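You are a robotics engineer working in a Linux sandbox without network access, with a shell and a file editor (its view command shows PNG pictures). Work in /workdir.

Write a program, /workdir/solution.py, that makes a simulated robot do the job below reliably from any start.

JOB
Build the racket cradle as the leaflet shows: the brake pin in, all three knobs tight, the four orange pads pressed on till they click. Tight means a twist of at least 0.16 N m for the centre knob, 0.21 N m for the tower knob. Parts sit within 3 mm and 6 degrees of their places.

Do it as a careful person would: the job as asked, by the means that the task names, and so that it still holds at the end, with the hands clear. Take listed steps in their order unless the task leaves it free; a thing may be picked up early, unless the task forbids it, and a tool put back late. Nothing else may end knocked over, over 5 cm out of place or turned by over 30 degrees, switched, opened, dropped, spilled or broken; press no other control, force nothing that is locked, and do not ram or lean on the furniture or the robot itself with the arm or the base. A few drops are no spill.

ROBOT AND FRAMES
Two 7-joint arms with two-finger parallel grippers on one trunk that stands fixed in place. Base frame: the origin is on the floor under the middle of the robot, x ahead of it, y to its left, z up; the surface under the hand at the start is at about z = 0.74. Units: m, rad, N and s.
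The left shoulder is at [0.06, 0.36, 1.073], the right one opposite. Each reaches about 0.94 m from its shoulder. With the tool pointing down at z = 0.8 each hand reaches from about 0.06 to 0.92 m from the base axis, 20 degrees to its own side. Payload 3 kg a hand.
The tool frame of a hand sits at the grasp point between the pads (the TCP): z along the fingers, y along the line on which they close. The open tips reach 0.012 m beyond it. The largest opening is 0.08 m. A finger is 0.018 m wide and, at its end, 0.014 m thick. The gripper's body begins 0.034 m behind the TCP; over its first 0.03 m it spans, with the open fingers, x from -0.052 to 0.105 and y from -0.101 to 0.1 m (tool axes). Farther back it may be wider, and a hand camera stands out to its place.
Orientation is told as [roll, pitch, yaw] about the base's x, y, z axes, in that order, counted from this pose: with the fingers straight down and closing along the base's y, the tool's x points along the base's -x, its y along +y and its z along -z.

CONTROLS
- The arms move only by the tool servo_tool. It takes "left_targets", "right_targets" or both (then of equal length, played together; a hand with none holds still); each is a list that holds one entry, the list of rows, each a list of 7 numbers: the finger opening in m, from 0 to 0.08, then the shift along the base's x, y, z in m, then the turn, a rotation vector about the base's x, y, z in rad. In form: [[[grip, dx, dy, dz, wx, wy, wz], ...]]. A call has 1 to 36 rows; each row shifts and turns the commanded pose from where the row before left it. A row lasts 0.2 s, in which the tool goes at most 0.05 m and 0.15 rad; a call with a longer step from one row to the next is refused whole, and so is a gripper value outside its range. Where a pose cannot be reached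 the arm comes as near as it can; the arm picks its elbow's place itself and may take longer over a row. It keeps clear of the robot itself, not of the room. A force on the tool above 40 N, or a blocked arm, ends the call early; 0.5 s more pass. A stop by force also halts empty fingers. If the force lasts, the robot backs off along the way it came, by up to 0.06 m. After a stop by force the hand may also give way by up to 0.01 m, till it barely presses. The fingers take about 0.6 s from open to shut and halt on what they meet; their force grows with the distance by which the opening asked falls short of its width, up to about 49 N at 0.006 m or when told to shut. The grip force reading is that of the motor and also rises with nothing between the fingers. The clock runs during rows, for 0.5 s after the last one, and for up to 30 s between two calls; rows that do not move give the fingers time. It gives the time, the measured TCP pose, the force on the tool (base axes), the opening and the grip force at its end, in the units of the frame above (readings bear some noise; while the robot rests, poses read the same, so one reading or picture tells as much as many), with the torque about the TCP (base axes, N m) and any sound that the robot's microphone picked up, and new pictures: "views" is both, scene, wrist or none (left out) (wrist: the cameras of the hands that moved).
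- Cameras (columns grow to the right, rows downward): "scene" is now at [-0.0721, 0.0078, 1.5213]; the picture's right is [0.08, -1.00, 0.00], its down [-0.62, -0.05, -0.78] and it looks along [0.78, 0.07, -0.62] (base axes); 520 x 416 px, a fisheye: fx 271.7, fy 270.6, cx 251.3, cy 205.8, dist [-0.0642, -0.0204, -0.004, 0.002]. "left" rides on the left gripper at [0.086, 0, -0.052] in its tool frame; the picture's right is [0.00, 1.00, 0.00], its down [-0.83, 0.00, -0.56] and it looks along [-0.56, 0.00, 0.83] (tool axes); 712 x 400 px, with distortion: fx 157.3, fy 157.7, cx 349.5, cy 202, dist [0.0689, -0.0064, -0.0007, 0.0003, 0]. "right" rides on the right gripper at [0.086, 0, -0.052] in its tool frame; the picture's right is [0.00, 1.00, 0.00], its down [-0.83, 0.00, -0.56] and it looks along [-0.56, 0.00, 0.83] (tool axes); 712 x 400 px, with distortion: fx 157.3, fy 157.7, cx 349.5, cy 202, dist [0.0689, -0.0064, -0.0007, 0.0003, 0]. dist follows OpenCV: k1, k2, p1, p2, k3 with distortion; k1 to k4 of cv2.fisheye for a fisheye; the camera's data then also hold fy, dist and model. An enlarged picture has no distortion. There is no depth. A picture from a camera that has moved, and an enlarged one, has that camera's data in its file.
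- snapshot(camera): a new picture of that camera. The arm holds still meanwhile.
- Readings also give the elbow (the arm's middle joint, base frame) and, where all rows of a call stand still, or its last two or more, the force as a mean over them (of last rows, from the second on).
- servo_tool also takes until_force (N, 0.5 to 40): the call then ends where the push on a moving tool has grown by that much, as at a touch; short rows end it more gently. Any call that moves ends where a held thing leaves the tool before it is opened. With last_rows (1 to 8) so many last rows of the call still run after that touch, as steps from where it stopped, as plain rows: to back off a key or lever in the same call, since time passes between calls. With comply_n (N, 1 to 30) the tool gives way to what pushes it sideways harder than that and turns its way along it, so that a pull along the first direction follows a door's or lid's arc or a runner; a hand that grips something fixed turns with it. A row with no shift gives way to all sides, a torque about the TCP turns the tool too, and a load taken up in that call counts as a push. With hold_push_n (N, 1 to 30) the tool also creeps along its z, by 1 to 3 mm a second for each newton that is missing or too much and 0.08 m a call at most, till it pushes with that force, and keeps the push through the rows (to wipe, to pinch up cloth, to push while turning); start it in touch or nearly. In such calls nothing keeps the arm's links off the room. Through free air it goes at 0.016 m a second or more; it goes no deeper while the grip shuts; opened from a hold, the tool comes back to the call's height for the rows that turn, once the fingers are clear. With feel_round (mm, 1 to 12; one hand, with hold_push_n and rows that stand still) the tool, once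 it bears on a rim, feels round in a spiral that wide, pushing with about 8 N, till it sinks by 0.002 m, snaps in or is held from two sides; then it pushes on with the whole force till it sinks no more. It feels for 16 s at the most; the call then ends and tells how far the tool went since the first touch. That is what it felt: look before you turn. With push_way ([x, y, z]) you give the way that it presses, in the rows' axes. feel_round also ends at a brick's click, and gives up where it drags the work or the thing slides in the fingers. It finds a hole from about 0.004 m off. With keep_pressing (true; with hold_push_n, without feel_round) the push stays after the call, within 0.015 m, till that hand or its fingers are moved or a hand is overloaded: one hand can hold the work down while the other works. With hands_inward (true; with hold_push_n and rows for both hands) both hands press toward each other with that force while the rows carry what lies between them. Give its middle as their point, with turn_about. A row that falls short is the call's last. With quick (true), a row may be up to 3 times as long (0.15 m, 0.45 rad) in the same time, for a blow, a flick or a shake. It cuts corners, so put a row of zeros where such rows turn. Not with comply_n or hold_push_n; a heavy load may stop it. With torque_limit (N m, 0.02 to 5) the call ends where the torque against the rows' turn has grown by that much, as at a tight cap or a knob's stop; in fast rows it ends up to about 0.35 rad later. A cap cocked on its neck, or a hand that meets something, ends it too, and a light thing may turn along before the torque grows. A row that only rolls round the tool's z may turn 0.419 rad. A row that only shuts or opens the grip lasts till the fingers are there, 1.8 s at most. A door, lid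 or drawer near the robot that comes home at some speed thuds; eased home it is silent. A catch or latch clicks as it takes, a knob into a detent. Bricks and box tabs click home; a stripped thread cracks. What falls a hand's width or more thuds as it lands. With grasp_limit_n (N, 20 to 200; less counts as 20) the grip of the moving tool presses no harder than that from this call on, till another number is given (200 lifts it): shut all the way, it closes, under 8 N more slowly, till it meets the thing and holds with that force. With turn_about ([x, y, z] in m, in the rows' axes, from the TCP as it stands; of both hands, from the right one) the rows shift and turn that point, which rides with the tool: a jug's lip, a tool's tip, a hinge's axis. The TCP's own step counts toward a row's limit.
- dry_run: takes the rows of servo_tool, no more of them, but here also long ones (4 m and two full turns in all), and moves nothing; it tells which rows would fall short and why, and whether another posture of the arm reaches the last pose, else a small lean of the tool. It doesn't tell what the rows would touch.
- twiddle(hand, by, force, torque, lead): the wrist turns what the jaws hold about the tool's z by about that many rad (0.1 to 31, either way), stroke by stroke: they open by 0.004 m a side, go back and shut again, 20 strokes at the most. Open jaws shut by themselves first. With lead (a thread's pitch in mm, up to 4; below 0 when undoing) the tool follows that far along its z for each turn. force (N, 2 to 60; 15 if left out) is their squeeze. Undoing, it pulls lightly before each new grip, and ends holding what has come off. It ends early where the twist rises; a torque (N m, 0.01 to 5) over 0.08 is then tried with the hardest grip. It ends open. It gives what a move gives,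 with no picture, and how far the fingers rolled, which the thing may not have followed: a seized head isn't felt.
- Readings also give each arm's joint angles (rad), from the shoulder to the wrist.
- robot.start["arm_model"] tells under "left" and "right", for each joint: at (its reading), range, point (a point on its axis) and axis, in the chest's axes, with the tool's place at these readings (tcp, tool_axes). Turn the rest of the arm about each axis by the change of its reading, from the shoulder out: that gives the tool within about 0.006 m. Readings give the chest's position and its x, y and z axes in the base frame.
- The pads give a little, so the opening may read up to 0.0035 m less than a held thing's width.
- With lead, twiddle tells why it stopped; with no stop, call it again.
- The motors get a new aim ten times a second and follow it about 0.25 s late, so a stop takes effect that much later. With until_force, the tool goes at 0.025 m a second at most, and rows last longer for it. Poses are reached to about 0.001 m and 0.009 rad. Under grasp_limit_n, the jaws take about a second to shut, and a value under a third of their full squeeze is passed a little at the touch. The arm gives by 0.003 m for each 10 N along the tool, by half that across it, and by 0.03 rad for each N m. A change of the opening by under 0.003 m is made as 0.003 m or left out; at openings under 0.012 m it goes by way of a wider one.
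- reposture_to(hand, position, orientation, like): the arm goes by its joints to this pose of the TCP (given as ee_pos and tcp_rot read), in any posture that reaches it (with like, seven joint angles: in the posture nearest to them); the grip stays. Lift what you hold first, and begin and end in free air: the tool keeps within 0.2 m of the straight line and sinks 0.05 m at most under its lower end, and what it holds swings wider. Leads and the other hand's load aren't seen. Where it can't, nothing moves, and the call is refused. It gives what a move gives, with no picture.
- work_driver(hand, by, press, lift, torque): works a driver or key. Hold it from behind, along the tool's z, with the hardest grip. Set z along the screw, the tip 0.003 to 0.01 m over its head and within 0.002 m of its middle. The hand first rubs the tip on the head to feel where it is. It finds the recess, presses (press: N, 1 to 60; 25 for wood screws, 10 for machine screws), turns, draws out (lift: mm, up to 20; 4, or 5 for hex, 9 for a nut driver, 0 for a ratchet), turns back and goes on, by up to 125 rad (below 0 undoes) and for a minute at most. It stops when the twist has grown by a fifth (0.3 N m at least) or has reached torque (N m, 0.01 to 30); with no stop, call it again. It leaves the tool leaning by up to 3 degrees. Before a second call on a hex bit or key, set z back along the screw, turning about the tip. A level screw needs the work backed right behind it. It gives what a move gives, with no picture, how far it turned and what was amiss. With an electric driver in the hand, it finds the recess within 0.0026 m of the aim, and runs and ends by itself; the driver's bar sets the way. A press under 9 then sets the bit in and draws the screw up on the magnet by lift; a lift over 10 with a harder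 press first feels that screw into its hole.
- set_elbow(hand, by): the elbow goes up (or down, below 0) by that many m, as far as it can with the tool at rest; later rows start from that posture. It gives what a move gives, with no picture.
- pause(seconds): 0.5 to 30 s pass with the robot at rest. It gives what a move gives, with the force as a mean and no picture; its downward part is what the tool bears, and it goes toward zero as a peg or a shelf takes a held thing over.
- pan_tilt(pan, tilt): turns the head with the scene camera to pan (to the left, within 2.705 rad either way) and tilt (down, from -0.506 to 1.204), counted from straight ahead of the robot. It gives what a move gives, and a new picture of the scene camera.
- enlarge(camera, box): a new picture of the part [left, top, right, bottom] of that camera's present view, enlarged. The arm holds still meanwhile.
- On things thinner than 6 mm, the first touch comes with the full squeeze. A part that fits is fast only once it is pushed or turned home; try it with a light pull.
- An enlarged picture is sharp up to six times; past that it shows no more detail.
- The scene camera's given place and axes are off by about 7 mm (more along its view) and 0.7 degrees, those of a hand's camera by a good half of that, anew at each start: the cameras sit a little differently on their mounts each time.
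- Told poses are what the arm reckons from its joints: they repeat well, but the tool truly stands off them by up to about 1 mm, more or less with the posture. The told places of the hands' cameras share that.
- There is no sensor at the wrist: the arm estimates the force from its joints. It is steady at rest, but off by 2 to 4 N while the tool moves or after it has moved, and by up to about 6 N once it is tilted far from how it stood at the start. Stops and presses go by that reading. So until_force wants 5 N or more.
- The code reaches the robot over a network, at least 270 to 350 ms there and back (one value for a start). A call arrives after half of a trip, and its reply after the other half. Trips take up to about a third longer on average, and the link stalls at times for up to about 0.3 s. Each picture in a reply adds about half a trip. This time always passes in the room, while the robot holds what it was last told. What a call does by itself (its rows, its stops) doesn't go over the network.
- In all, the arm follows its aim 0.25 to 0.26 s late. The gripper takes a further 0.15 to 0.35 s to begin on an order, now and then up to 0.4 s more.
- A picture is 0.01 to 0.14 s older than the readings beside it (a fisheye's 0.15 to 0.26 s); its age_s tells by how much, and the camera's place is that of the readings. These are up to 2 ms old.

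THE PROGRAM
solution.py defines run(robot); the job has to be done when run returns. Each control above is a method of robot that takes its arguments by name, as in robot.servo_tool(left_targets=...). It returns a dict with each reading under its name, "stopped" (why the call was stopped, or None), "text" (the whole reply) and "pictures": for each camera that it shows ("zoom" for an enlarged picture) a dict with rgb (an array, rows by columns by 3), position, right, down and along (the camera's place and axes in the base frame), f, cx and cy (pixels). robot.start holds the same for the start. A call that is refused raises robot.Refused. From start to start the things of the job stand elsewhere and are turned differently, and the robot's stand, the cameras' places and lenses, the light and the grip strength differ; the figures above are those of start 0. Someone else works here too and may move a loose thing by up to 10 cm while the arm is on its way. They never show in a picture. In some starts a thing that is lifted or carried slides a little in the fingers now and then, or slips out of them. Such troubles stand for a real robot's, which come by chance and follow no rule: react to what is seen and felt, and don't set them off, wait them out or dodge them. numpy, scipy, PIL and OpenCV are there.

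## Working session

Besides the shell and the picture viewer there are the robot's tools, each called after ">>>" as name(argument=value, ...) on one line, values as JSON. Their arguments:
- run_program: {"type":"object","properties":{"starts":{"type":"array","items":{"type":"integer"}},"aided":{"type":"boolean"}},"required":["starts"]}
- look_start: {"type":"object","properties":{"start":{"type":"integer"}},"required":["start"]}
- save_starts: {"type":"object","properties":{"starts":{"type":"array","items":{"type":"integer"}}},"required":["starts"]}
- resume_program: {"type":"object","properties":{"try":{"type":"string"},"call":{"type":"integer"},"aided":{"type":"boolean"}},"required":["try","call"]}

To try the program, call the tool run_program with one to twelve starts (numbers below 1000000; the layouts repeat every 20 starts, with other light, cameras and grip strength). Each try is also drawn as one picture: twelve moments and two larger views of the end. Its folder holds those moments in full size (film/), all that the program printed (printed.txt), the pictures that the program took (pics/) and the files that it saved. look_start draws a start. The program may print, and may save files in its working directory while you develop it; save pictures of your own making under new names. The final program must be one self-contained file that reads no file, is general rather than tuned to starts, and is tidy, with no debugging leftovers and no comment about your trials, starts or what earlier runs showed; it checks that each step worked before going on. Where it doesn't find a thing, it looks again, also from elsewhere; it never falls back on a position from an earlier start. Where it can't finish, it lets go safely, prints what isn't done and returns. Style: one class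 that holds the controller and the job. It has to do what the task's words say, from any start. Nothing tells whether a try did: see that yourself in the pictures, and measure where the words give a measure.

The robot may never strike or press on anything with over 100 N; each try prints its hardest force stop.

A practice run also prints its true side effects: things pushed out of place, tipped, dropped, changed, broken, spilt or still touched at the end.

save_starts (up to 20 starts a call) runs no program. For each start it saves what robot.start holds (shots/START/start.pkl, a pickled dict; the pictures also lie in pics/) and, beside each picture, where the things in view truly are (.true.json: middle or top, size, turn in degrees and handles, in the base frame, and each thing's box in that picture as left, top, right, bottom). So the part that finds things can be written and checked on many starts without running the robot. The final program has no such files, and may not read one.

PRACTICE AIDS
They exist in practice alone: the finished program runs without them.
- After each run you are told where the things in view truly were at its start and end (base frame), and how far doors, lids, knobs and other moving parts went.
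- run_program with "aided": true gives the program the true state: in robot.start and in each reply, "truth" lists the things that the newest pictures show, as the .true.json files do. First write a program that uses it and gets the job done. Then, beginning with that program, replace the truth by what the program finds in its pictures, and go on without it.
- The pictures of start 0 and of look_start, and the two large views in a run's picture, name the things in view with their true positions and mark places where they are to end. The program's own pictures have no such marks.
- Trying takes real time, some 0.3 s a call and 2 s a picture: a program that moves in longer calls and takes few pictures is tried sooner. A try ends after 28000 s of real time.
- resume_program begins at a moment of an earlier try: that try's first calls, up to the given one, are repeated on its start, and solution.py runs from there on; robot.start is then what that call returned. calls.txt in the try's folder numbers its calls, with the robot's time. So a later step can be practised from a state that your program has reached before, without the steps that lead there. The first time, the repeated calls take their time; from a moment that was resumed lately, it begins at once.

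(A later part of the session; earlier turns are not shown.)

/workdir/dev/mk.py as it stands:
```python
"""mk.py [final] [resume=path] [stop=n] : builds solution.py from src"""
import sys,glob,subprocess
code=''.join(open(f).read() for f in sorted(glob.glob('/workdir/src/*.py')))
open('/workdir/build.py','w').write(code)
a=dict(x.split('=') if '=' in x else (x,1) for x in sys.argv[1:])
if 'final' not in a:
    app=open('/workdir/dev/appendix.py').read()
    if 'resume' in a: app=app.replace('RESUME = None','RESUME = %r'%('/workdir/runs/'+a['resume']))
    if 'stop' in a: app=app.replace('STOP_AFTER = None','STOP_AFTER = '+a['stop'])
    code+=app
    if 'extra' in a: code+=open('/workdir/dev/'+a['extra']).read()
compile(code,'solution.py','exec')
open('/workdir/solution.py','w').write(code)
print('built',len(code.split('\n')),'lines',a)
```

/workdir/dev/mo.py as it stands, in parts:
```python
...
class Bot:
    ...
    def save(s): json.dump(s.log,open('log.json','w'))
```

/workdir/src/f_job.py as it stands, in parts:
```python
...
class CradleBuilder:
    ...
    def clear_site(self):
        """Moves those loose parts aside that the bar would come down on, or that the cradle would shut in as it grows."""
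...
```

```bash
cd /workdir; export OMP_NUM_THREADS=1 OPENBLAS_NUM_THREADS=1; python dev/show.py 028_start12 27 28; cp /tmp/a.png /tmp/b.png;  python dev/show.py 027_start12 30 31 33 34; python -c "
from PIL import Image
a=Image.open('/tmp/a.png');b=Image.open('/tmp/b.png');o=Image.new('RGB',(a.width,a.height+b.height));o.paste(b,(0,0));o.paste(a,(0,b.height));o.save('/tmp/a.png')"; sed -n 238,262p runs/027_start12/log.txt | cut -c1-200
```

```text
  < fetch plan[right c5.09 take(705.8 -187.4 761.2 | yaw -77.4 slant 0.0) w18 o28 early10.8 seat(671.5 95.1 762.0 | yaw -153.5 lean 0.0)] cpu 2.0
  > insert right base(622.2 70.6 740.0 | yaw 26.5 lean 0.0) s0.59 (55.0 0.0 22.0 | yaw -180.0 lean 0.0)
    > aim_at right base(622.2 70.6 740.0 | yaw 26.5 lean 0.0) s0.59 [671.5, 95.1, 801.0] (673.8 90.5 869.6 | yaw -63.9 lean 89.8)
      #98 t210 servo_t r 5  (705.1 -188.3 879.6 | yaw -77.7 slant 0.2) w16.3 F[-1, -1, -2] Tz-0.13 q3 -0.22 ey-268  
      #99 t213 repostu r 0  (702.8 32.4 885.1 | yaw -63.6 slant 90.4) w16.3 F[-2, 0, -3] Tz-0.14 q3 -0.01 ey-277  
      #100 picture 34 insert/aim_at
      TRUE pin (701, 37, 871) y-137 t1
      > track rec base(622.2 70.6 740.0 | yaw 26.5 lean 0.0) s0.59 2
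      < track True base(623.0 70.3 740.0 | yaw 26.7 lean 0.0) s0.59 
    #101 t215 servo_t r 3  (674.1 89.9 866.0 | yaw -63.0 slant 90.0) w16.3 F[-1, -2, -2] Tz-0.17 q3 0.03 ey-251  
    > measure_grasp right
      #102 picture 35 insert/measure_grasp
      TRUE pin (672, 95, 853) y-136 t1
    < measure_grasp  (671.0 97.2 821.4 | yaw -153.1 lean 0.9) in tool [-44.6    0.52   7.95] [-68.8 -68.4  69.6] 
    #103 t217 servo_t r 2  (675.3 88.8 859.7 | yaw -63.4 slant 89.2) w16.3 F[-2, -1, 0] Tz-0.12 q3 0.02 ey-251  
    #104 t218 servo_t r 3 {'until_force': 7.0} (674.4 88.4 850.7 | yaw -63.3 slant 89.2) w16.3 F[-2, -1, 0] Tz-0.12 q3 0.03 ey-251  
    #105 t221 servo_t r 18 {'until_force': 7.0} (675.3 89.3 842.4 | yaw -63.3 slant 89.2) w16.3 F[-2, 0, 0] Tz-0.07 q3 0.03 ey-251 stopped in row 9 (right hand): TOUCH 
    #106 t231 servo_t r 2 {'hold_push_n': 8, 'feel_round': 4, 'push_way': [0, 0, -1]} (674.7 92.0 828.5 | yaw -63.0 slant 89.1) w16.3 F[-2, -1, 1] Tz-0.09 q3 0.05 ey-251 stopped in row 2 (right hand):
    #107 t233 servo_t r 7 {'until_force': 10} (675.2 92.5 828.3 | yaw -63.0 slant 89.1) w16.3 F[-1, 0, 1] Tz-0.13 q3 0.05 ey-251 stopped in row 4 (right hand): TOUCH 
    #108 t236 servo_t r 10 {'until_force': 14} (674.9 93.0 857.2 | yaw -63.0 slant 88.9) w16.3 F[-3, -1, -4] Tz-0.17 q3 0.06 ey-251  
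    > aim_at right base(623.0 70.3 740.0 | yaw 26.7 lean 0.0) s0.59 [672.1, 95.1, 801.0] (675.0 88.4 870.7 | yaw 102.5 lean 90.9)
      #109 t237 servo_t r 3  (704.1 29.9 884.9 | yaw -63.0 slant 89.0) w16.3 F[-3, -1, -4] Tz-0.34 q3 0.04 ey-282  
      #110 picture 36 insert/aim_at
      TRUE bar (623, 71, 839) y-159 t0; pin (704, 32, 873) y-135 t11
      > track rec base(623.0 70.3 740.0 | yaw 26.7 lean 0.0) s0.59 2
```

View /tmp/a.png

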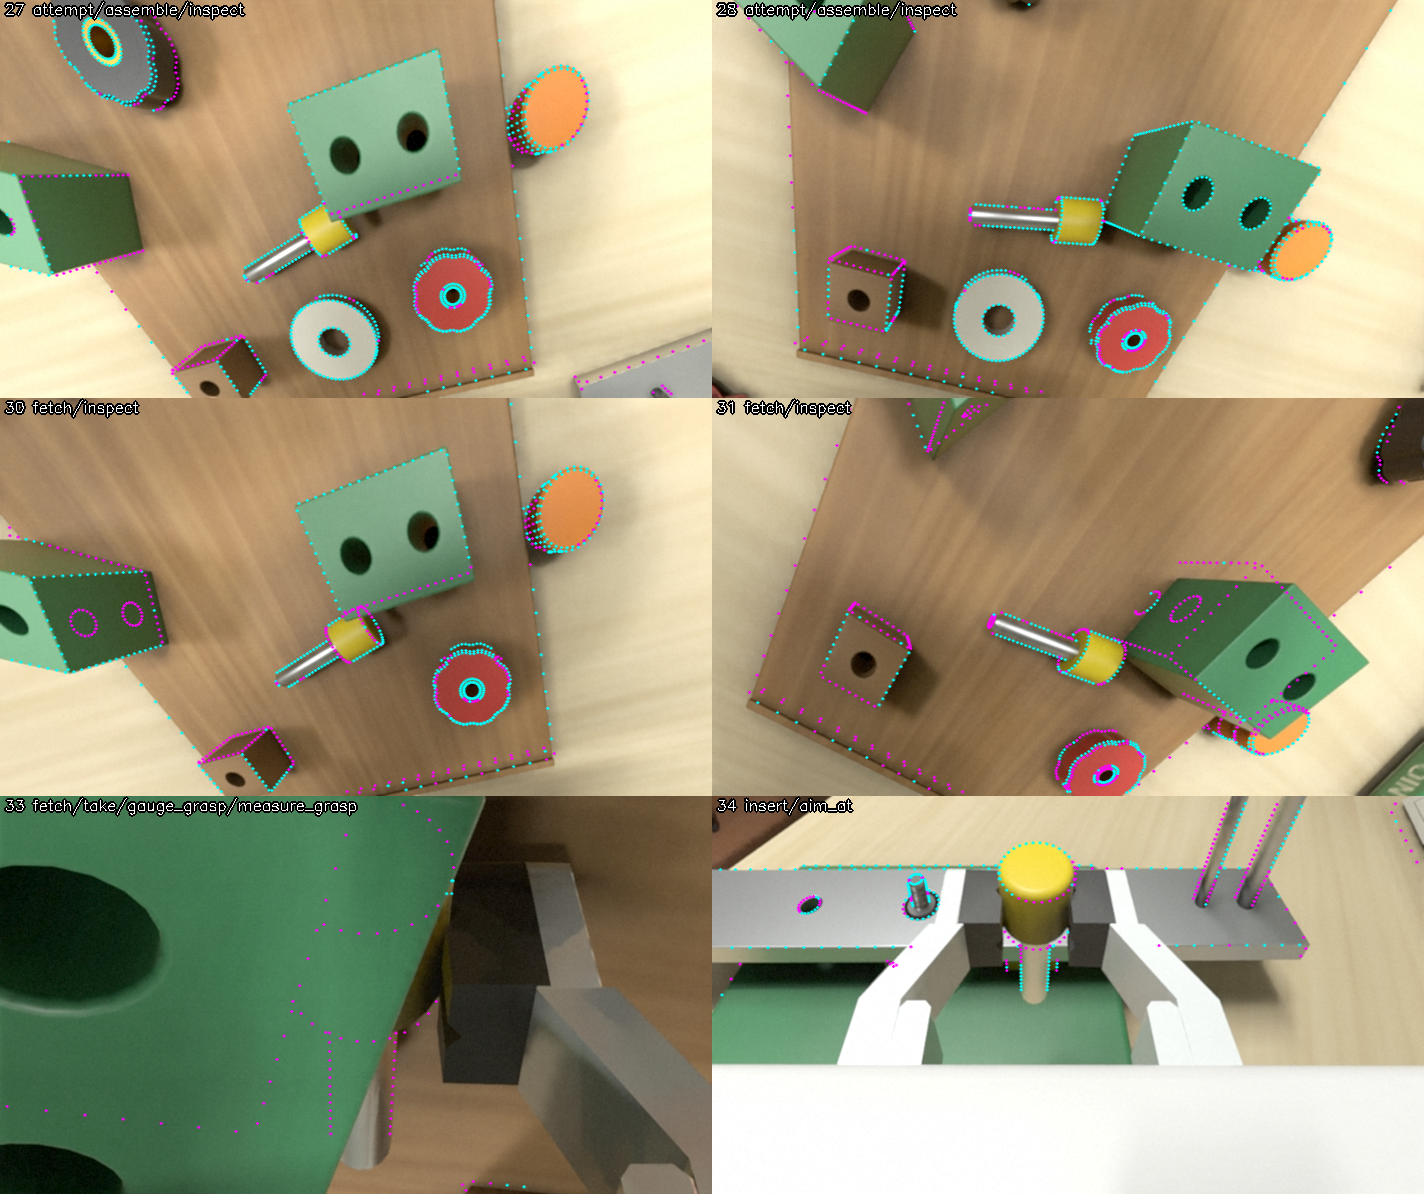

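```bash
cd /workdir/dev; export OMP_NUM_THREADS=1 OPENBLAS_NUM_THREADS=1; python sim.py 5,13,0,17 0; cd ..; python dev/mk.py
```

```text
5/0 ok cpu20 calls[312, 29] puts0   
13/0 ok cpu40 calls[373, 41] puts103 ['pad', 'pad', 'pad', 'pad']  
0/0 ok cpu20 calls[331, 30] puts1   
17/0 ok cpu27 calls[330, 34] puts1 ['pad']  
4 of 4
built 2354 lines {}
```

>>> run_program(starts=[21,23,24,25,26,33,35,37,20,22], aided=true)

```text
start 21: the program ran to its end; ended at 1793 s after 649 calls; force stops 0; side effects: none; picture: runs/029_start21/film.png
truly, at the start (base frame, m): cradle base middle [0.577, 0.127, 0.78], turned 130.0 degrees; thrust ring middle [0.752, -0.205, 0.752], turned 90.0 degrees; turntable bar middle [0.775, 0.134, 0.79], turned -103.0 degrees; brake pin middle [0.537, -0.184, 0.757], turned -10.0 degrees; tower block middle [0.68, -0.149, 0.773], turned -90.0 degrees; shoulder arm middle [0.754, 0.459, 0.776], turned -1.0 degrees; head support middle [0.543, 0.518, 0.775], turned -91.0 degrees; tower block middle [0.596, -0.308, 0.773], turned -159.0 degrees; shoulder arm middle [0.639, 0.462, 0.776], turned -1.0 degrees; head support middle [0.541, 0.413, 0.775], turned -91.0 degrees; centre knob middle [0.691, -0.286, 0.757], turned 3.0 degrees; tower knob middle [0.521, -0.248, 0.757], turned -101.0 degrees; shoulder pad middle [0.528, -0.111, 0.761], turned -97.0 degrees; shoulder pad middle [0.622, -0.201, 0.761], turned -138.0 degrees; tower knob middle [0.759, -0.309, 0.757], turned 178.0 degrees; shoulder pad middle [0.529, -0.302, 0.761], turned 27.0 degrees
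truly, at the end (base frame, m): cradle base middle [0.577, 0.127, 0.78], turned 129.0 degrees; thrust ring middle [0.577, 0.128, 0.784], turned 57.0 degrees; turntable bar middle [0.577, 0.128, 0.839], turned -51.0 degrees; brake pin middle [0.542, 0.17, 0.793], turned 101.0 degrees; tower block middle [0.482, 0.243, 0.826], turned -51.0 degrees; shoulder arm middle [0.659, 0.028, 0.879], turned -52.0 degrees; head support middle [0.488, 0.236, 0.888], turned 126.0 degrees; tower block middle [0.672, 0.012, 0.826], turned 133.0 degrees; shoulder arm middle [0.495, 0.228, 0.879], turned 129.0 degrees; head support middle [0.666, 0.02, 0.888], turned -54.0 degrees; centre knob middle [0.577, 0.127, 0.81], turned -118.0 degrees; tower knob middle [0.476, 0.252, 0.882], turned -119.0 degrees; shoulder pad middle [0.585, 0.256, 0.905], turned -98.0 degrees; shoulder pad middle [0.448, 0.146, 0.905], turned -107.0 degrees; tower knob middle [0.679, 0.004, 0.882], turned 129.0 degrees; shoulder pad middle [0.707, 0.11, 0.905], turned 47.0 degrees
The cradle is built.
calls 649 clock 1793 cpu 67 MB 187

start 23: the program ran to its end; ended at 1052 s after 425 calls; force stops 0; side effects: none; picture: runs/029_start23/film.png
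truly, at the start (base frame, m): cradle base middle [0.668, 0.174, 0.78], turned -93.0 degrees; thrust ring middle [0.752, -0.205, 0.752], turned 90.0 degrees; turntable bar middle [0.808, 0.13, 0.79], turned -92.0 degrees; brake pin middle [0.517, -0.222, 0.757], turned 58.0 degrees; tower block middle [0.682, -0.14, 0.773], turned 105.0 degrees; shoulder arm middle [0.738, 0.464, 0.776], turned 6.0 degrees; head support middle [0.487, 0.569, 0.772], turned 115.0 degrees; tower block middle [0.67, -0.305, 0.773], turned 99.0 degrees; shoulder arm middle [0.624, 0.452, 0.776], turned 6.0 degrees; head support middle [0.536, 0.4, 0.775], turned 113.0 degrees; centre knob middle [0.761, -0.136, 0.757], turned -65.0 degrees; tower knob middle [0.605, -0.155, 0.757], turned 90.0 degrees; shoulder pad middle [0.548, -0.118, 0.761], turned -175.0 degrees; shoulder pad middle [0.6, -0.292, 0.761], turned -58.0 degrees; tower knob middle [0.534, -0.282, 0.757], turned -48.0 degrees; shoulder pad middle [0.637, -0.205, 0.761], turned 137.0 degrees
truly, at the end (base frame, m): cradle base middle [0.668, 0.174, 0.78], turned -93.0 degrees; thrust ring middle [0.668, 0.174, 0.784], turned 146.0 degrees; turntable bar middle [0.668, 0.175, 0.839], turned -93.0 degrees; brake pin middle [0.665, 0.12, 0.792], turned 99.0 degrees; tower block middle [0.676, 0.324, 0.826], turned -92.0 degrees; shoulder arm middle [0.663, 0.048, 0.879], turned -93.0 degrees; head support middle [0.487, 0.569, 0.772], turned 115.0 degrees; tower block middle [0.661, 0.025, 0.826], turned 87.0 degrees; shoulder arm middle [0.674, 0.301, 0.879], turned 89.0 degrees; head support middle [0.675, 0.311, 0.889], turned 87.0 degrees; centre knob middle [0.668, 0.174, 0.81], turned 164.0 degrees; tower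 knob middle [0.605, -0.155, 0.757], turned 90.0 degrees; shoulder pad middle [0.548, -0.118, 0.761], turned -175.0 degrees; shoulder pad middle [0.6, -0.292, 0.761], turned -58.0 degrees; tower knob middle [0.534, -0.282, 0.757], turned -48.0 degrees; shoulder pad middle [0.637, -0.205, 0.761], turned 137.0 degrees
support: the support is not where it was; trying again
support: the support is not where it was; trying again
support: the support is not where it was; trying again
support: the support is not where it was; trying again
support: the support is not where it was; trying again
support: the support is not where it was; trying again
support: the support is not where it was; trying again
support: the support is not where it was; trying again
Broke off: the support could not be put on.
Not done: support, tower knob, tower knob, pad, pad, pad, pad.
calls 425 clock 1052 cpu 85 MB 190

start 24: the program ran to its end; ended at 1376 s after 567 calls; force stops 0; side effects: none; picture: runs/029_start24/film.png
truly, at the start (base frame, m): cradle base middle [0.441, 0.172, 0.78], turned -149.0 degrees; thrust ring middle [0.602, -0.255, 0.752], turned 90.0 degrees; turntable bar middle [0.656, 0.099, 0.79], turned -79.0 degrees; brake pin middle [0.569, -0.329, 0.772], turned 149.0 degrees; tower block middle [0.536, -0.237, 0.773], turned 43.0 degrees; shoulder arm middle [0.57, 0.455, 0.776], turned 1.0 degrees; head support middle [0.357, 0.503, 0.775], turned -89.0 degrees; tower block middle [0.53, -0.309, 0.773], turned -91.0 degrees; shoulder arm middle [0.455, 0.452, 0.776], turned 1.0 degrees; head support middle [0.359, 0.398, 0.775], turned -89.0 degrees; centre knob middle [0.602, -0.19, 0.757], turned 90.0 degrees; tower knob middle [0.455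, -0.205, 0.757], turned 90.0 degrees; shoulder pad middle [0.57, -0.135, 0.753], turned 47.0 degrees; shoulder pad middle [0.406, -0.242, 0.761], turned -166.0 degrees; tower knob middle [0.455, -0.305, 0.757], turned 90.0 degrees; shoulder pad middle [0.383, -0.281, 0.761], turned 90.0 degrees
truly, at the end (base frame, m): cradle base middle [0.441, 0.172, 0.78], turned -149.0 degrees; thrust ring middle [0.441, 0.171, 0.784], turned 108.0 degrees; turntable bar middle [0.441, 0.172, 0.839], turned 32.0 degrees; brake pin middle [0.394, 0.143, 0.793], turned -157.0 degrees; tower block middle [0.314, 0.092, 0.826], turned 33.0 degrees; shoulder arm middle [0.547, 0.239, 0.879], turned 31.0 degrees; head support middle [0.322, 0.097, 0.888], turned -150.0 degrees; tower block middle [0.566, 0.251, 0.826], turned -148.0 degrees; shoulder arm middle [0.331, 0.102, 0.879], turned -149.0 degrees; head support middle [0.557, 0.245, 0.889], turned 30.0 degrees; centre knob middle [0.441, 0.172, 0.81], turned 46.0 degrees; tower knob middle [0.305, 0.087, 0.882], turned 88.0 degrees; shoulder pad middle [0.57, -0.135, 0.753], turned 47.0 degrees; shoulder pad middle [0.406, -0.242, 0.761], turned -166.0 degrees; tower knob middle [0.513, 0.287, 0.869], turned -46.0 degrees; shoulder pad middle [0.383, -0.281, 0.761], turned 90.0 degrees
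centre knob: the fingers missed the centre knob; trying again
centre knob: the centre knob is not where it was; trying again
tower knob: the tower knob is not on its seat; trying again
tower knob: the tower knob is not where it was; trying again
tower knob: the tower knob is not where it was; trying again
tower knob: the tower knob is not where it was; trying again
tower knob: the tower knob is not where it was; trying again
tower knob: the tower knob is not where it was; trying again
tower knob: the tower knob is not where it was; trying again
tower knob: the tower knob is not where it was; trying again
Broke off: the tower knob could not be put on.
Not done: tower knob, pad, pad, pad, pad.
calls 567 clock 1376 cpu 84 MB 187

start 25: the program ran to its end; ended at 1816 s after 707 calls; force stops 0; side effects: none; picture: runs/029_start25/film.png
truly, at the start (base frame, m): cradle base middle [0.426, 0.144, 0.78], turned 128.0 degrees; thrust ring middle [0.583, -0.217, 0.752], turned -159.0 degrees; turntable bar middle [0.639, 0.14, 0.79], turned -96.0 degrees; brake pin middle [0.418, -0.158, 0.757], turned -69.0 degrees; tower block middle [0.53, -0.149, 0.773], turned -90.0 degrees; shoulder arm middle [0.61, 0.49, 0.776], turned 176.0 degrees; head support middle [0.393, 0.523, 0.775], turned -95.0 degrees; tower block middle [0.548, -0.305, 0.773], turned 32.0 degrees; shoulder arm middle [0.486, 0.568, 0.776], turned -12.0 degrees; head support middle [0.471, 0.391, 0.775], turned 60.0 degrees; centre knob middle [0.602, -0.14, 0.757], turned 90.0 degrees; tower knob middle [0.364, -0.273, 0.757], turned -29.0 degrees; shoulder pad middle [0.364, -0.115, 0.761], turned -80.0 degrees; shoulder pad middle [0.478, -0.251, 0.761], turned 0.0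 degrees; tower knob middle [0.418, -0.257, 0.757], turned 0.0 degrees; shoulder pad middle [0.49, -0.207, 0.761], turned 175.0 degrees
truly, at the end (base frame, m): cradle base middle [0.425, 0.145, 0.78], turned 128.0 degrees; thrust ring middle [0.426, 0.145, 0.784], turned -156.0 degrees; turntable bar middle [0.425, 0.145, 0.839], turned -52.0 degrees; brake pin middle [0.391, 0.188, 0.793], turned -66.0 degrees; tower block middle [0.517, 0.027, 0.826], turned -54.0 degrees; shoulder arm middle [0.346, 0.248, 0.879], turned 128.0 degrees; head support middle [0.341, 0.256, 0.888], turned 130.0 degrees; tower block middle [0.335, 0.264, 0.826], turned 131.0 degrees; shoulder arm middle [0.505, 0.043, 0.879], turned -55.0 degrees; head support middle [0.511, 0.035, 0.888], turned -55.0 degrees; centre knob middle [0.425, 0.145, 0.81], turned 81.0 degrees; tower knob middle [0.328, 0.272, 0.882], turned -61.0 degrees; shoulder pad middle [0.437, 0.274, 0.905], turned -63.0 degrees; shoulder pad middle [0.413, 0.022, 0.906], turned 22.0 degrees; tower knob middle [0.523, 0.019, 0.882], turned -43.0 degrees; shoulder pad middle [0.298, 0.167, 0.905], turned -145.0 degrees
bar: the bar slipped out of the fingers; trying again
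tower knob: the right arm finds no way; trying again
The cradle is built.
calls 707 clock 1816 cpu 79 MB 187

start 26: the program ran to its end; ended at 1679 s after 631 calls; force stops 0; side effects: none; picture: runs/029_start26/film.png
truly, at the start (base frame, m): cradle base middle [0.481, 0.207, 0.78], turned -108.0 degrees; thrust ring middle [0.581, -0.29, 0.752], turned -56.0 degrees; turntable bar middle [0.69, 0.131, 0.79], turned 78.0 degrees; brake pin middle [0.422, -0.144, 0.757], turned -78.0 degrees; tower block middle [0.581, -0.144, 0.773], turned 73.0 degrees; shoulder arm middle [0.646, 0.478, 0.776], turned -2.0 degrees; head support middle [0.375, 0.582, 0.767], turned 67.0 degrees; tower block middle [0.576, -0.212, 0.773], turned -16.0 degrees; shoulder arm middle [0.531, 0.482, 0.776], turned -2.0 degrees; head support middle [0.437, 0.498, 0.775], turned 54.0 degrees; centre knob middle [0.641, -0.143, 0.757], turned 88.0 degrees; tower knob middle [0.509, -0.198, 0.757], turned 34.0 degrees; shoulder pad middle [0.515, -0.101, 0.761], turned -146.0 degrees; shoulder pad middle [0.448, -0.192, 0.761], turned 174.0 degrees; tower knob middle [0.491, -0.254, 0.757], turned 88.0 degrees; shoulder pad middle [0.408, -0.211, 0.761], turned 0.0 degrees
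truly, at the end (base frame, m): cradle base middle [0.481, 0.207, 0.78], turned -108.0 degrees; thrust ring middle [0.482, 0.207, 0.784], turned -57.0 degrees; turntable bar middle [0.481, 0.207, 0.839], turned 72.0 degrees; brake pin middle [0.465, 0.154, 0.793], turned -81.0 degrees; tower block middle [0.527, 0.349, 0.826], turned 74.0 degrees; shoulder arm middle [0.443, 0.084, 0.879], turned -109.0 degrees; head support middle [0.524, 0.341, 0.888], turned 69.0 degrees; tower block middle [0.435, 0.066, 0.826], turned 74.0 degrees; shoulder arm middle [0.522, 0.331, 0.879], turned 74.0 degrees; head support middle [0.439, 0.075, 0.888], turned -110.0 degrees; centre knob middle [0.481, 0.207, 0.81], turned 117.0 degrees; tower knob middle [0.531, 0.36, 0.882], turned 5.0 degrees; shoulder pad middle [0.537, 0.089, 0.906], turned -144.0 degrees; shoulder pad middle [0.596, 0.272, 0.905], turned 177.0 degrees; tower knob middle [0.432, 0.055, 0.882], turned 95.0 degrees; shoulder pad middle [0.427, 0.322, 0.905], turned 32.0 degrees
The cradle is built.
calls 631 clock 1679 cpu 69 MB 187

start 33: the program ran to its end; ended at 1998 s after 717 calls; force stops 0; side effects: none; picture: runs/029_start33/film.png
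truly, at the start (base frame, m): cradle base middle [0.707, 0.061, 0.78], turned -108.0 degrees; thrust ring middle [0.852, -0.205, 0.752], turned 90.0 degrees; turntable bar middle [0.899, 0.112, 0.79], turned -93.0 degrees; brake pin middle [0.706, -0.202, 0.757], turned 25.0 degrees; tower block middle [0.778, -0.228, 0.773], turned -159.0 degrees; shoulder arm middle [0.873, 0.441, 0.776], turned -6.0 degrees; head support middle [0.667, 0.515, 0.775], turned -96.0 degrees; tower block middle [0.775, -0.289, 0.773], turned -168.0 degrees; shoulder arm middle [0.759, 0.452, 0.776], turned -6.0 degrees; head support middle [0.657, 0.411, 0.775], turned -96.0 degrees; centre knob middle [0.852, -0.14, 0.757], turned 90.0 degrees; tower knob middle [0.695, -0.13, 0.757], turned -137.0 degrees; shoulder pad middle [0.603, -0.191, 0.761], turned -6.0 degrees; shoulder pad middle [0.658, -0.195, 0.761], turned -121.0 degrees; tower knob middle [0.705, -0.255, 0.757], turned 90.0 degrees; shoulder pad middle [0.617, -0.257, 0.761], turned 10.0 degrees
truly, at the end (base frame, m): cradle base middle [0.707, 0.061, 0.78], turned -108.0 degrees; thrust ring middle [0.707, 0.061, 0.784], turned 84.0 degrees; turntable bar middle [0.707, 0.061, 0.839], turned -108.0 degrees; brake pin middle [0.69, 0.009, 0.792], turned 92.0 degrees; tower block middle [0.753, 0.203, 0.826], turned 73.0 degrees; shoulder arm middle [0.667, -0.062, 0.879], turned -109.0 degrees; head support middle [0.75, 0.194, 0.888], turned 70.0 degrees; tower block middle [0.661, -0.081, 0.826], turned -109.0 degrees; shoulder arm middle [0.747, 0.184, 0.879], turned 73.0 degrees; head support middle [0.664, -0.072, 0.888], turned -109.0 degrees; centre knob middle [0.707, 0.061, 0.81], turned 90.0 degrees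; tower knob middle [0.756, 0.213, 0.882], turned 152.0 degrees; shoulder pad middle [0.821, 0.125, 0.905], turned -35.0 degrees; shoulder pad middle [0.762, -0.059, 0.906], turned -142.0 degrees; tower knob middle [0.657, -0.091, 0.882], turned 82.0 degrees; shoulder pad middle [0.653, 0.177, 0.906], turned 29.0 degrees
ring: the ring has moved; trying again
The cradle is built.
calls 717 clock 1998 cpu 91 MB 189

start 35: the program ran to its end; ended at 303 s after 152 calls; force stops 0; side effects: none; picture: runs/029_start35/film.png
truly, at the start (base frame, m): cradle base middle [0.525, 0.22, 0.78], turned -98.0 degrees; thrust ring middle [0.702, -0.155, 0.752], turned 90.0 degrees; turntable bar middle [0.722, 0.175, 0.79], turned -108.0 degrees; brake pin middle [0.498, -0.189, 0.757], turned -50.0 degrees; tower block middle [0.63, -0.099, 0.773], turned -90.0 degrees; shoulder arm middle [0.686, 0.545, 0.776], turned 0.0 degrees; head support middle [0.457, 0.573, 0.775], turned 98.0 degrees; tower block middle [0.613, -0.166, 0.773], turned -77.0 degrees; shoulder arm middle [0.571, 0.545, 0.776], turned 0.0 degrees; head support middle [0.462, 0.485, 0.775], turned -87.0 degrees; centre knob middle [0.702, -0.09, 0.757], turned 90.0 degrees; tower knob middle [0.464, -0.136, 0.757], turned -59.0 degrees; shoulder pad middle [0.555, -0.051, 0.761], turned 143.0 degrees; shoulder pad middle [0.643, -0.258, 0.761], turned 37.0 degrees; tower knob middle [0.543, -0.194, 0.757], turned -95.0 degrees; shoulder pad middle [0.594, -0.282, 0.752], turned 177.0 degrees
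truly, at the end (base frame, m): cradle base middle [0.525, 0.22, 0.78], turned -98.0 degrees; thrust ring middle [0.702, -0.155, 0.752], turned 90.0 degrees; turntable bar middle [0.722, 0.175, 0.79], turned -108.0 degrees; brake pin middle [0.498, -0.189, 0.757], turned -50.0 degrees; tower block middle [0.63, -0.099, 0.773], turned -90.0 degrees; shoulder arm middle [0.686, 0.545, 0.776], turned 0.0 degrees; head support middle [0.457, 0.573, 0.775], turned 98.0 degrees; tower block middle [0.613, -0.166, 0.773], turned -77.0 degrees; shoulder arm middle [0.571, 0.545, 0.776], turned 0.0 degrees; head support middle [0.462, 0.485, 0.775], turned -87.0 degrees; centre knob middle [0.702, -0.09, 0.757], turned 90.0 degrees; tower knob middle [0.464, -0.136, 0.757], turned -59.0 degrees; shoulder pad middle [0.555, -0.051, 0.761], turned 143.0 degrees; shoulder pad middle [0.643, -0.258, 0.761], turned 37.0 degrees; tower knob middle [0.543, -0.194, 0.757], turned -95.0 degrees; shoulder pad middle [0.594, -0.282, 0.752], turned 177.0 degrees
ring: the ring is not where it was; trying again
ring: the ring is not where it was; trying again
ring: the ring is not where it was; trying again
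ring: the ring is not where it was; trying again
ring: the ring is not where it was; trying again
ring: the ring is not where it was; trying again
ring: the ring is not where it was; trying again
ring: the ring is not where it was; trying again
Broke off: the ring could not be put on.
Not done: ring, bar, pin, centre knob, block, block, arm, arm, support, support, tower knob, tower knob, pad, pad, pad, pad.
calls 152 clock 303 cpu 44 MB 191

start 37: the program ran to its end; ended at 1915 s after 744 calls; force stops 0; side effects: none; picture: runs/029_start37/film.png
truly, at the start (base frame, m): cradle base middle [0.414, 0.001, 0.78], turned 114.0 degrees; thrust ring middle [0.552, -0.405, 0.752], turned 90.0 degrees; turntable bar middle [0.595, -0.103, 0.79], turned -94.0 degrees; brake pin middle [0.361, -0.405, 0.757], turned 136.0 degrees; tower block middle [0.48, -0.349, 0.773], turned -90.0 degrees; shoulder arm middle [0.537, 0.295, 0.776], turned 7.0 degrees; head support middle [0.343, 0.344, 0.775], turned -81.0 degrees; tower block middle [0.501, -0.508, 0.773], turned -90.0 degrees; shoulder arm middle [0.423, 0.281, 0.776], turned 7.0 degrees; head support middle [0.348, 0.195, 0.775], turned 94.0 degrees; centre knob middle [0.552, -0.34, 0.757], turned 90.0 degrees; tower knob middle [0.482, -0.437, 0.757], turned -67.0 degrees; shoulder pad middle [0.295, -0.286, 0.753], turned 74.0 degrees; shoulder pad middle [0.308, -0.414, 0.761], turned 83.0 degrees; tower knob middle [0.405, -0.455, 0.757], turned 90.0 degrees; shoulder pad middle [0.415, -0.414, 0.761], turned 86.0 degrees
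truly, at the end (base frame, m): cradle base middle [0.414, 0.001, 0.78], turned 114.0 degrees; thrust ring middle [0.414, 0.001, 0.784], turned 125.0 degrees; turntable bar middle [0.414, 0.002, 0.839], turned -67.0 degrees; brake pin middle [0.392, 0.052, 0.792], turned 105.0 degrees; tower block middle [0.355, 0.138, 0.826], turned -67.0 degrees; shoulder arm middle [0.466, -0.117, 0.879], turned -69.0 degrees; head support middle [0.469, -0.127, 0.888], turned -69.0 degrees; tower block middle [0.473, -0.136, 0.826], turned -71.0 degrees; shoulder arm middle [0.363, 0.12, 0.879], turned 114.0 degrees; head support middle [0.358, 0.13, 0.888], turned 110.0 degrees; centre knob middle [0.414, 0.001, 0.81], turned 135.0 degrees; tower knob middle [0.351, 0.149, 0.882], turned -25.0 degrees; shoulder pad middle [0.371, -0.116, 0.906], turned 68.0 degrees; shoulder pad middle [0.535, -0.053, 0.906], turned 96.0 degrees; tower knob middle [0.477, -0.145, 0.882], turned 39.0 degrees; shoulder pad middle [0.457, 0.123, 0.905], turned 160.0 degrees
The cradle is built.
calls 744 clock 1915 cpu 88 MB 171

start 20: the program ran to its end; ended at 2256 s after 860 calls; force stops 0; side effects: none; picture: runs/029_start20/film.png
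truly, at the start (base frame, m): cradle base middle [0.436, 0.152, 0.78], turned 160.0 degrees; thrust ring middle [0.53, -0.251, 0.752], turned -79.0 degrees; turntable bar middle [0.664, 0.1, 0.79], turned -96.0 degrees; brake pin middle [0.364, -0.248, 0.757], turned -17.0 degrees; tower block middle [0.382, -0.336, 0.773], turned 118.0 degrees; shoulder arm middle [0.57, 0.423, 0.776], turned 2.0 degrees; head support middle [0.353, 0.478, 0.775], turned 69.0 degrees; tower block middle [0.468, -0.322, 0.773], turned 57.0 degrees; shoulder arm middle [0.455, 0.419, 0.776], turned 2.0 degrees; head support middle [0.36, 0.365, 0.775], turned -88.0 degrees; centre knob middle [0.602, -0.19, 0.757], turned 90.0 degrees; tower knob middle [0.455, -0.205, 0.757], turned 90.0 degrees; shoulder pad middle [0.482, -0.12, 0.752], turned -9.0 degrees; shoulder pad middle [0.531, -0.182, 0.761], turned -109.0 degrees; tower knob middle [0.357, -0.187, 0.757], turned 65.0 degrees; shoulder pad middle [0.538, -0.33, 0.761], turned 127.0 degrees
truly, at the end (base frame, m): cradle base middle [0.436, 0.152, 0.78], turned 160.0 degrees; thrust ring middle [0.435, 0.152, 0.784], turned -68.0 degrees; turntable bar middle [0.435, 0.152, 0.839], turned -20.0 degrees; brake pin middle [0.383, 0.17, 0.792], turned -13.0 degrees; tower block middle [0.575, 0.101, 0.826], turned 161.0 degrees; shoulder arm middle [0.557, 0.108, 0.879], turned -18.0 degrees; head support middle [0.567, 0.105, 0.888], turned -23.0 degrees; tower block middle [0.294, 0.202, 0.826], turned -19.0 degrees; shoulder arm middle [0.313, 0.195, 0.879], turned 160.0 degrees; head support middle [0.304, 0.199, 0.888], turned 162.0 degrees; centre knob middle [0.436, 0.152, 0.81], turned 91.0 degrees; tower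 knob middle [0.284, 0.206, 0.882], turned 72.0 degrees; shoulder pad middle [0.496, 0.035, 0.906], turned -20.0 degrees; shoulder pad middle [0.376, 0.265, 0.905], turned -83.0 degrees; tower knob middle [0.586, 0.098, 0.882], turned 52.0 degrees; shoulder pad middle [0.551, 0.202, 0.905], turned 131.0 degrees
pin: the pin is not on its seat; trying again
pin: the pin does not go on; trying again
pad: the pad is not on its seat; trying again
The cradle is built.
calls 860 clock 2256 cpu 96 MB 187

start 22: the program ran to its end; ended at 1825 s after 629 calls; force stops 0; side effects: none; picture: runs/029_start22/film.png
truly, at the start (base frame, m): cradle base middle [0.55, 0.13, 0.78], turned 169.0 degrees; thrust ring middle [0.693, -0.256, 0.752], turned 87.0 degrees; turntable bar middle [0.722, 0.091, 0.79], turned 93.0 degrees; brake pin middle [0.689, -0.321, 0.776], turned 87.0 degrees; tower block middle [0.486, -0.264, 0.773], turned 87.0 degrees; shoulder arm middle [0.684, 0.452, 0.776], turned 7.0 degrees; head support middle [0.467, 0.48, 0.775], turned -83.0 degrees; tower block middle [0.629, -0.355, 0.773], turned -75.0 degrees; shoulder arm middle [0.57, 0.439, 0.776], turned 7.0 degrees; head support middle [0.48, 0.376, 0.775], turned -83.0 degrees; centre knob middle [0.697, -0.191, 0.757], turned 87.0 degrees; tower knob middle [0.538, -0.236, 0.757], turned -90.0 degrees; shoulder pad middle [0.556, -0.151, 0.761], turned 92.0 degrees; shoulder pad middle [0.459, -0.196, 0.761], turned -118.0 degrees; tower knob middle [0.519, -0.344, 0.757], turned 66.0 degrees; shoulder pad middle [0.62, -0.297, 0.761], turned 111.0 degrees
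truly, at the end (base frame, m): cradle base middle [0.55, 0.13, 0.78], turned 169.0 degrees; thrust ring middle [0.55, 0.131, 0.784], turned 93.0 degrees; turntable bar middle [0.55, 0.13, 0.839], turned 169.0 degrees; brake pin middle [0.495, 0.14, 0.792], turned 126.0 degrees; tower block middle [0.696, 0.103, 0.826], turned 169.0 degrees; shoulder arm middle [0.677, 0.107, 0.879], turned -13.0 degrees; head support middle [0.413, 0.157, 0.888], turned 165.0 degrees; tower block middle [0.404, 0.158, 0.826], turned -10.0 degrees; shoulder arm middle [0.423, 0.155, 0.879], turned 169.0 degrees; head support middle [0.687, 0.104, 0.888], turned -15.0 degrees; centre knob middle [0.55, 0.13, 0.81], turned 93.0 degrees; tower knob middle [0.393, 0.161, 0.882], turned -92.0 degrees; shoulder pad middle [0.663, 0.2, 0.906], turned 123.0 degrees; shoulder pad middle [0.475, 0.234, 0.906], turned -86.0 degrees; tower knob middle [0.707, 0.1, 0.882], turned 81.0 degrees; shoulder pad middle [0.623, 0.029, 0.906], turned 127.0 degrees
The cradle is built.
calls 629 clock 1825 cpu 70 MB 188
```

```bash
cd /workdir; export OMP_NUM_THREADS=1 OPENBLAS_NUM_THREADS=1; grep -n "found\|mount" runs/029_start35/log.txt | cut -c1-110 | grep "ring\|mount"; grep -A45 "STEP 0" runs/029_start35/log.txt | grep "picture\|inspect\|overlook\|!" | cut -c1-150; grep -n "def rate" -A22 src/*.py | cut -d- -f3- | cut -c1-160; grep -n "def settle" -A14 src/*.py | cut -d- -f3- | cut -c1-160;  grep -n "def agreement" -A22 src/*.py | cut -d- -f3- | cut -c1-160
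```

```text
61:mount left [-2.38 -2.48 -7.44] [ 4.  -5.4 -0.4] [0.05002928 0.22288465]
62:mount right [ 0.52 -0.02  3.16] [ 4.8 -6.3  2.9] [0.17654943 0.34117317]
88:> mount ring base(525.2 220.4 740.0 | yaw -98.4 lean 0.0) s0.69 (0.0 0.0 40.0 | yaw 0.0 lean 0.0)
      > overlook [525.5, 230.1, 779.5] [-70, 0, 340] [ring]
        #41 picture 17 attempt/assemble/fetch/search/overlook
      < overlook rec 
      > overlook [592.2, 544.4, 746.0] [-70, 0, 340] [ring]
        #43 picture 18 attempt/assemble/fetch/search/overlook
      < overlook rec 
      > overlook [594.6, -154.5, 759.0] [-70, 0, 340] [ring]
        #46 picture 19 attempt/assemble/fetch/search/overlook
      < overlook rec 
      > overlook [465.2, 220.4, 779.5] [-70, 0, 340] [ring]
        #49 picture 20 attempt/assemble/fetch/search/overlook
      < overlook rec 
    > inspect left ring(381.2 240.8 763.1 | yaw 90.5 lean 90.0) s0.50
      #51 picture 21 attempt/assemble/fetch/inspect
      #53 picture 22 attempt/assemble/fetch/inspect
      ! RuntimeError the ring is not where it was
    ! RuntimeError the ring is not where it was
      > overlook [385.7, 240.9, 763.1] [-70, 0, 340] [ring]
src/d_finding.py:173:def rate(views, thing, things):
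    """Rates a pose by its edges, by the colour within its outline and by the room that it has."""
    thing.score = np.mean([agreement(view, thing, things) * min(1.0, 0.25 + colour_share(view, thing, things))
                           for view in views]) * (1 - min(0.6, 2 * clash(thing, things)))
    return thing.score


def shown_share(view, thing, things):
    facing = facing_edges(thing.shape, apply(inverse(thing.pose), view.pose[:3, 3]))
    return len(visible_edges(view, thing, things)) / (len(facing) + 1)


def settle(views, thing, things, doubt=3.0):
    """Fits a thing as it rests and, if it is loose, as leaning too; keeps the clearly better fit."""
    reaches = reaches_for(views[0], thing, doubt)
    height, tilt = (0.01, 1e-4) if thing.kind in FIXTURES else (0.1 if len(views) == 1 else 0.6, 0.002)
    refine(views, thing, [2 * doubt, 2 * doubt, height, tilt, tilt, 0.3], reaches, things)
    if rate(views, thing, things) > 0.2 and thing.kind not in FIXTURES:
        free, others = copied(thing), [other for other in things if other is not thing]
        refine(views, free, [5, 5, 4, 0.25, 0.25, 0.3], reaches, others)
        sunk = TABLE - apply(free.pose, free.shape.corners)[:, 2].min()
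        if rate(views, free, others) > thing.score + 0.04 and sunk < 3:
            thing.pose, thing.score = free.pose, free.score
src/d_finding.py:185:def settle(views, thing, things, doubt=3.0):
    """Fits a thing as it rests and, if it is loose, as leaning too; keeps the clearly better fit."""
    reaches = reaches_for(views[0], thing, doubt)
    height, tilt = (0.01, 1e-4) if thing.kind in FIXTURES else (0.1 if len(views) == 1 else 0.6, 0.002)
    refine(views, thing, [2 * doubt, 2 * doubt, height, tilt, tilt, 0.3], reaches, things)
    if rate(views, thing, things) > 0.2 and thing.kind not in FIXTURES:
        free, others = copied(thing), [other for other in things if other is not thing]
        refine(views, free, [5, 5, 4, 0.25, 0.25, 0.3], reaches, others)
        sunk = TABLE - apply(free.pose, free.shape.corners)[:, 2].min()
        if rate(views, free, others) > thing.score + 0.04 and sunk < 3:
            thing.pose, thing.score = free.pose, free.score
    return thing.score


def hole_contrast(view, thing, z):
src/d_finding.py:145:def agreement(view, thing, things):
    """The share of a thing's edges that the picture bears out; a part that hardly shows gets little."""
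    found, expected = edge_support(view, thing, things, max(1.2, 0.3 / pixel_size(view, centre(thing))))
    if thing.kind not in FIXTURES and not thing.carrier:
        expected = max(expected, 0.6 * len(facing_edges(thing.shape, apply(inverse(thing.pose), view.pose[:3, 3]))))
    return found / (expected + 6)


def colour_share(view, thing, things):
    area = outline(view, thing, np.zeros(view.size[::-1] // 2, np.uint8), 1, thing.shape.colour, scale=0.5)
    for other in (*view.screens, *things):
        if other is not thing and other.kind not in FIXTURES and centre(other)[2] > centre(thing)[2]:
            outline(view, other, area, 0, scale=0.5)
    filled = view.masks[thing.shape.colour][::2, ::2][:area.shape[0], :area.shape[1]][area > 0]
    return filled.sum() / (len(filled) + 1)


def clash(thing, things):
    """The share of a loose part's surface that lies well inside other parts."""
    points = apply(thing.pose, thing.shape.skin[::3])
    buried = np.zeros(len(points), bool)
    for other in things if thing.kind in PARTS and not thing.carrier else []:
        near = norm(centre(other) - centre(thing)) < other.shape.radius + thing.shape.radius
```

```bash
cd /workdir; export OMP_NUM_THREADS=1 OPENBLAS_NUM_THREADS=1; sed -n 63,87p runs/029_start35/log.txt | cut -c1-100 | tr '\n' ';'; python dev/show.py 029_start35 19 20 21 22 label
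```

```text
bounds [[388.0, -485.0], [1100.0, 845.0]];  found base(525.5 230.1 740.0 | yaw -97.9 lean 0.0) s0.69;  found left tray(592.2 544.4 740.0 | yaw -0.0 lean 0.0) s0.81;  found right tray(594.6 -154.5 740.0 | yaw -0.2 lean 0.0) s0.18;  found arm(602.2 544.2 747.7 | yaw -0.1 lean 0.1) s0.88;  found arm(717.6 544.0 747.9 | yaw -0.1 lean 0.1) s0.80;  found support(454.0 593.4 748.1 | yaw 98.1 lean 0.1) s0.86;  found support(463.8 464.4 747.9 | yaw -86.7 lean 0.1) s0.81;  found block(630.2 -98.7 747.9 | yaw 89.9 lean 0.0) s0.82;  found block(612.7 -165.7 747.9 | yaw 102.6 lean 0.1) s0.83;  found centre knob(702.5 -89.7 747.9 | yaw 1.0 lean 0.0) s0.84;  found pad(643.0 -258.0 748.0 | yaw -14.4 lean 0.0) s0.63;  found tower knob(691.9 67.5 755.1 | yaw 60.1 lean 78.8) s0.67;  found pad(593.2 -294.0 751.9 | yaw 176.4 lean 90.0) s0.55;  found tower knob(636.4 -34.1 758.4 | yaw -0.5 lean 104.4) s0.50;  found pin(520.0 -170.4 757.0 | yaw -50.5 lean 90.0) s0.60;  found bar(722.1 174.3 740.0 | yaw 71.4 lean 0.1) s0.82;  found leaflet(791.7 182.6 740.0 | yaw 5.7 lean 0.0) s0.96;> find_cradle right;  #37 t86 servo_t r 4  (532.7 182.5 965.0 | yaw -45.0 slant 17.2) w79.9 F[1, 0, -3] Tz0.04 q3 0.12 e;  #38 picture 16 attempt/assemble/find_cradle;  > track rec base(525.5 230.1 740.0 | yaw -97.9 lean 0.0) s0.69 6;  < track True base(525.2 220.4 740.0 | yaw -98.4 lean 0.0) s0.69 ;> place_base;  > base_shift;
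```

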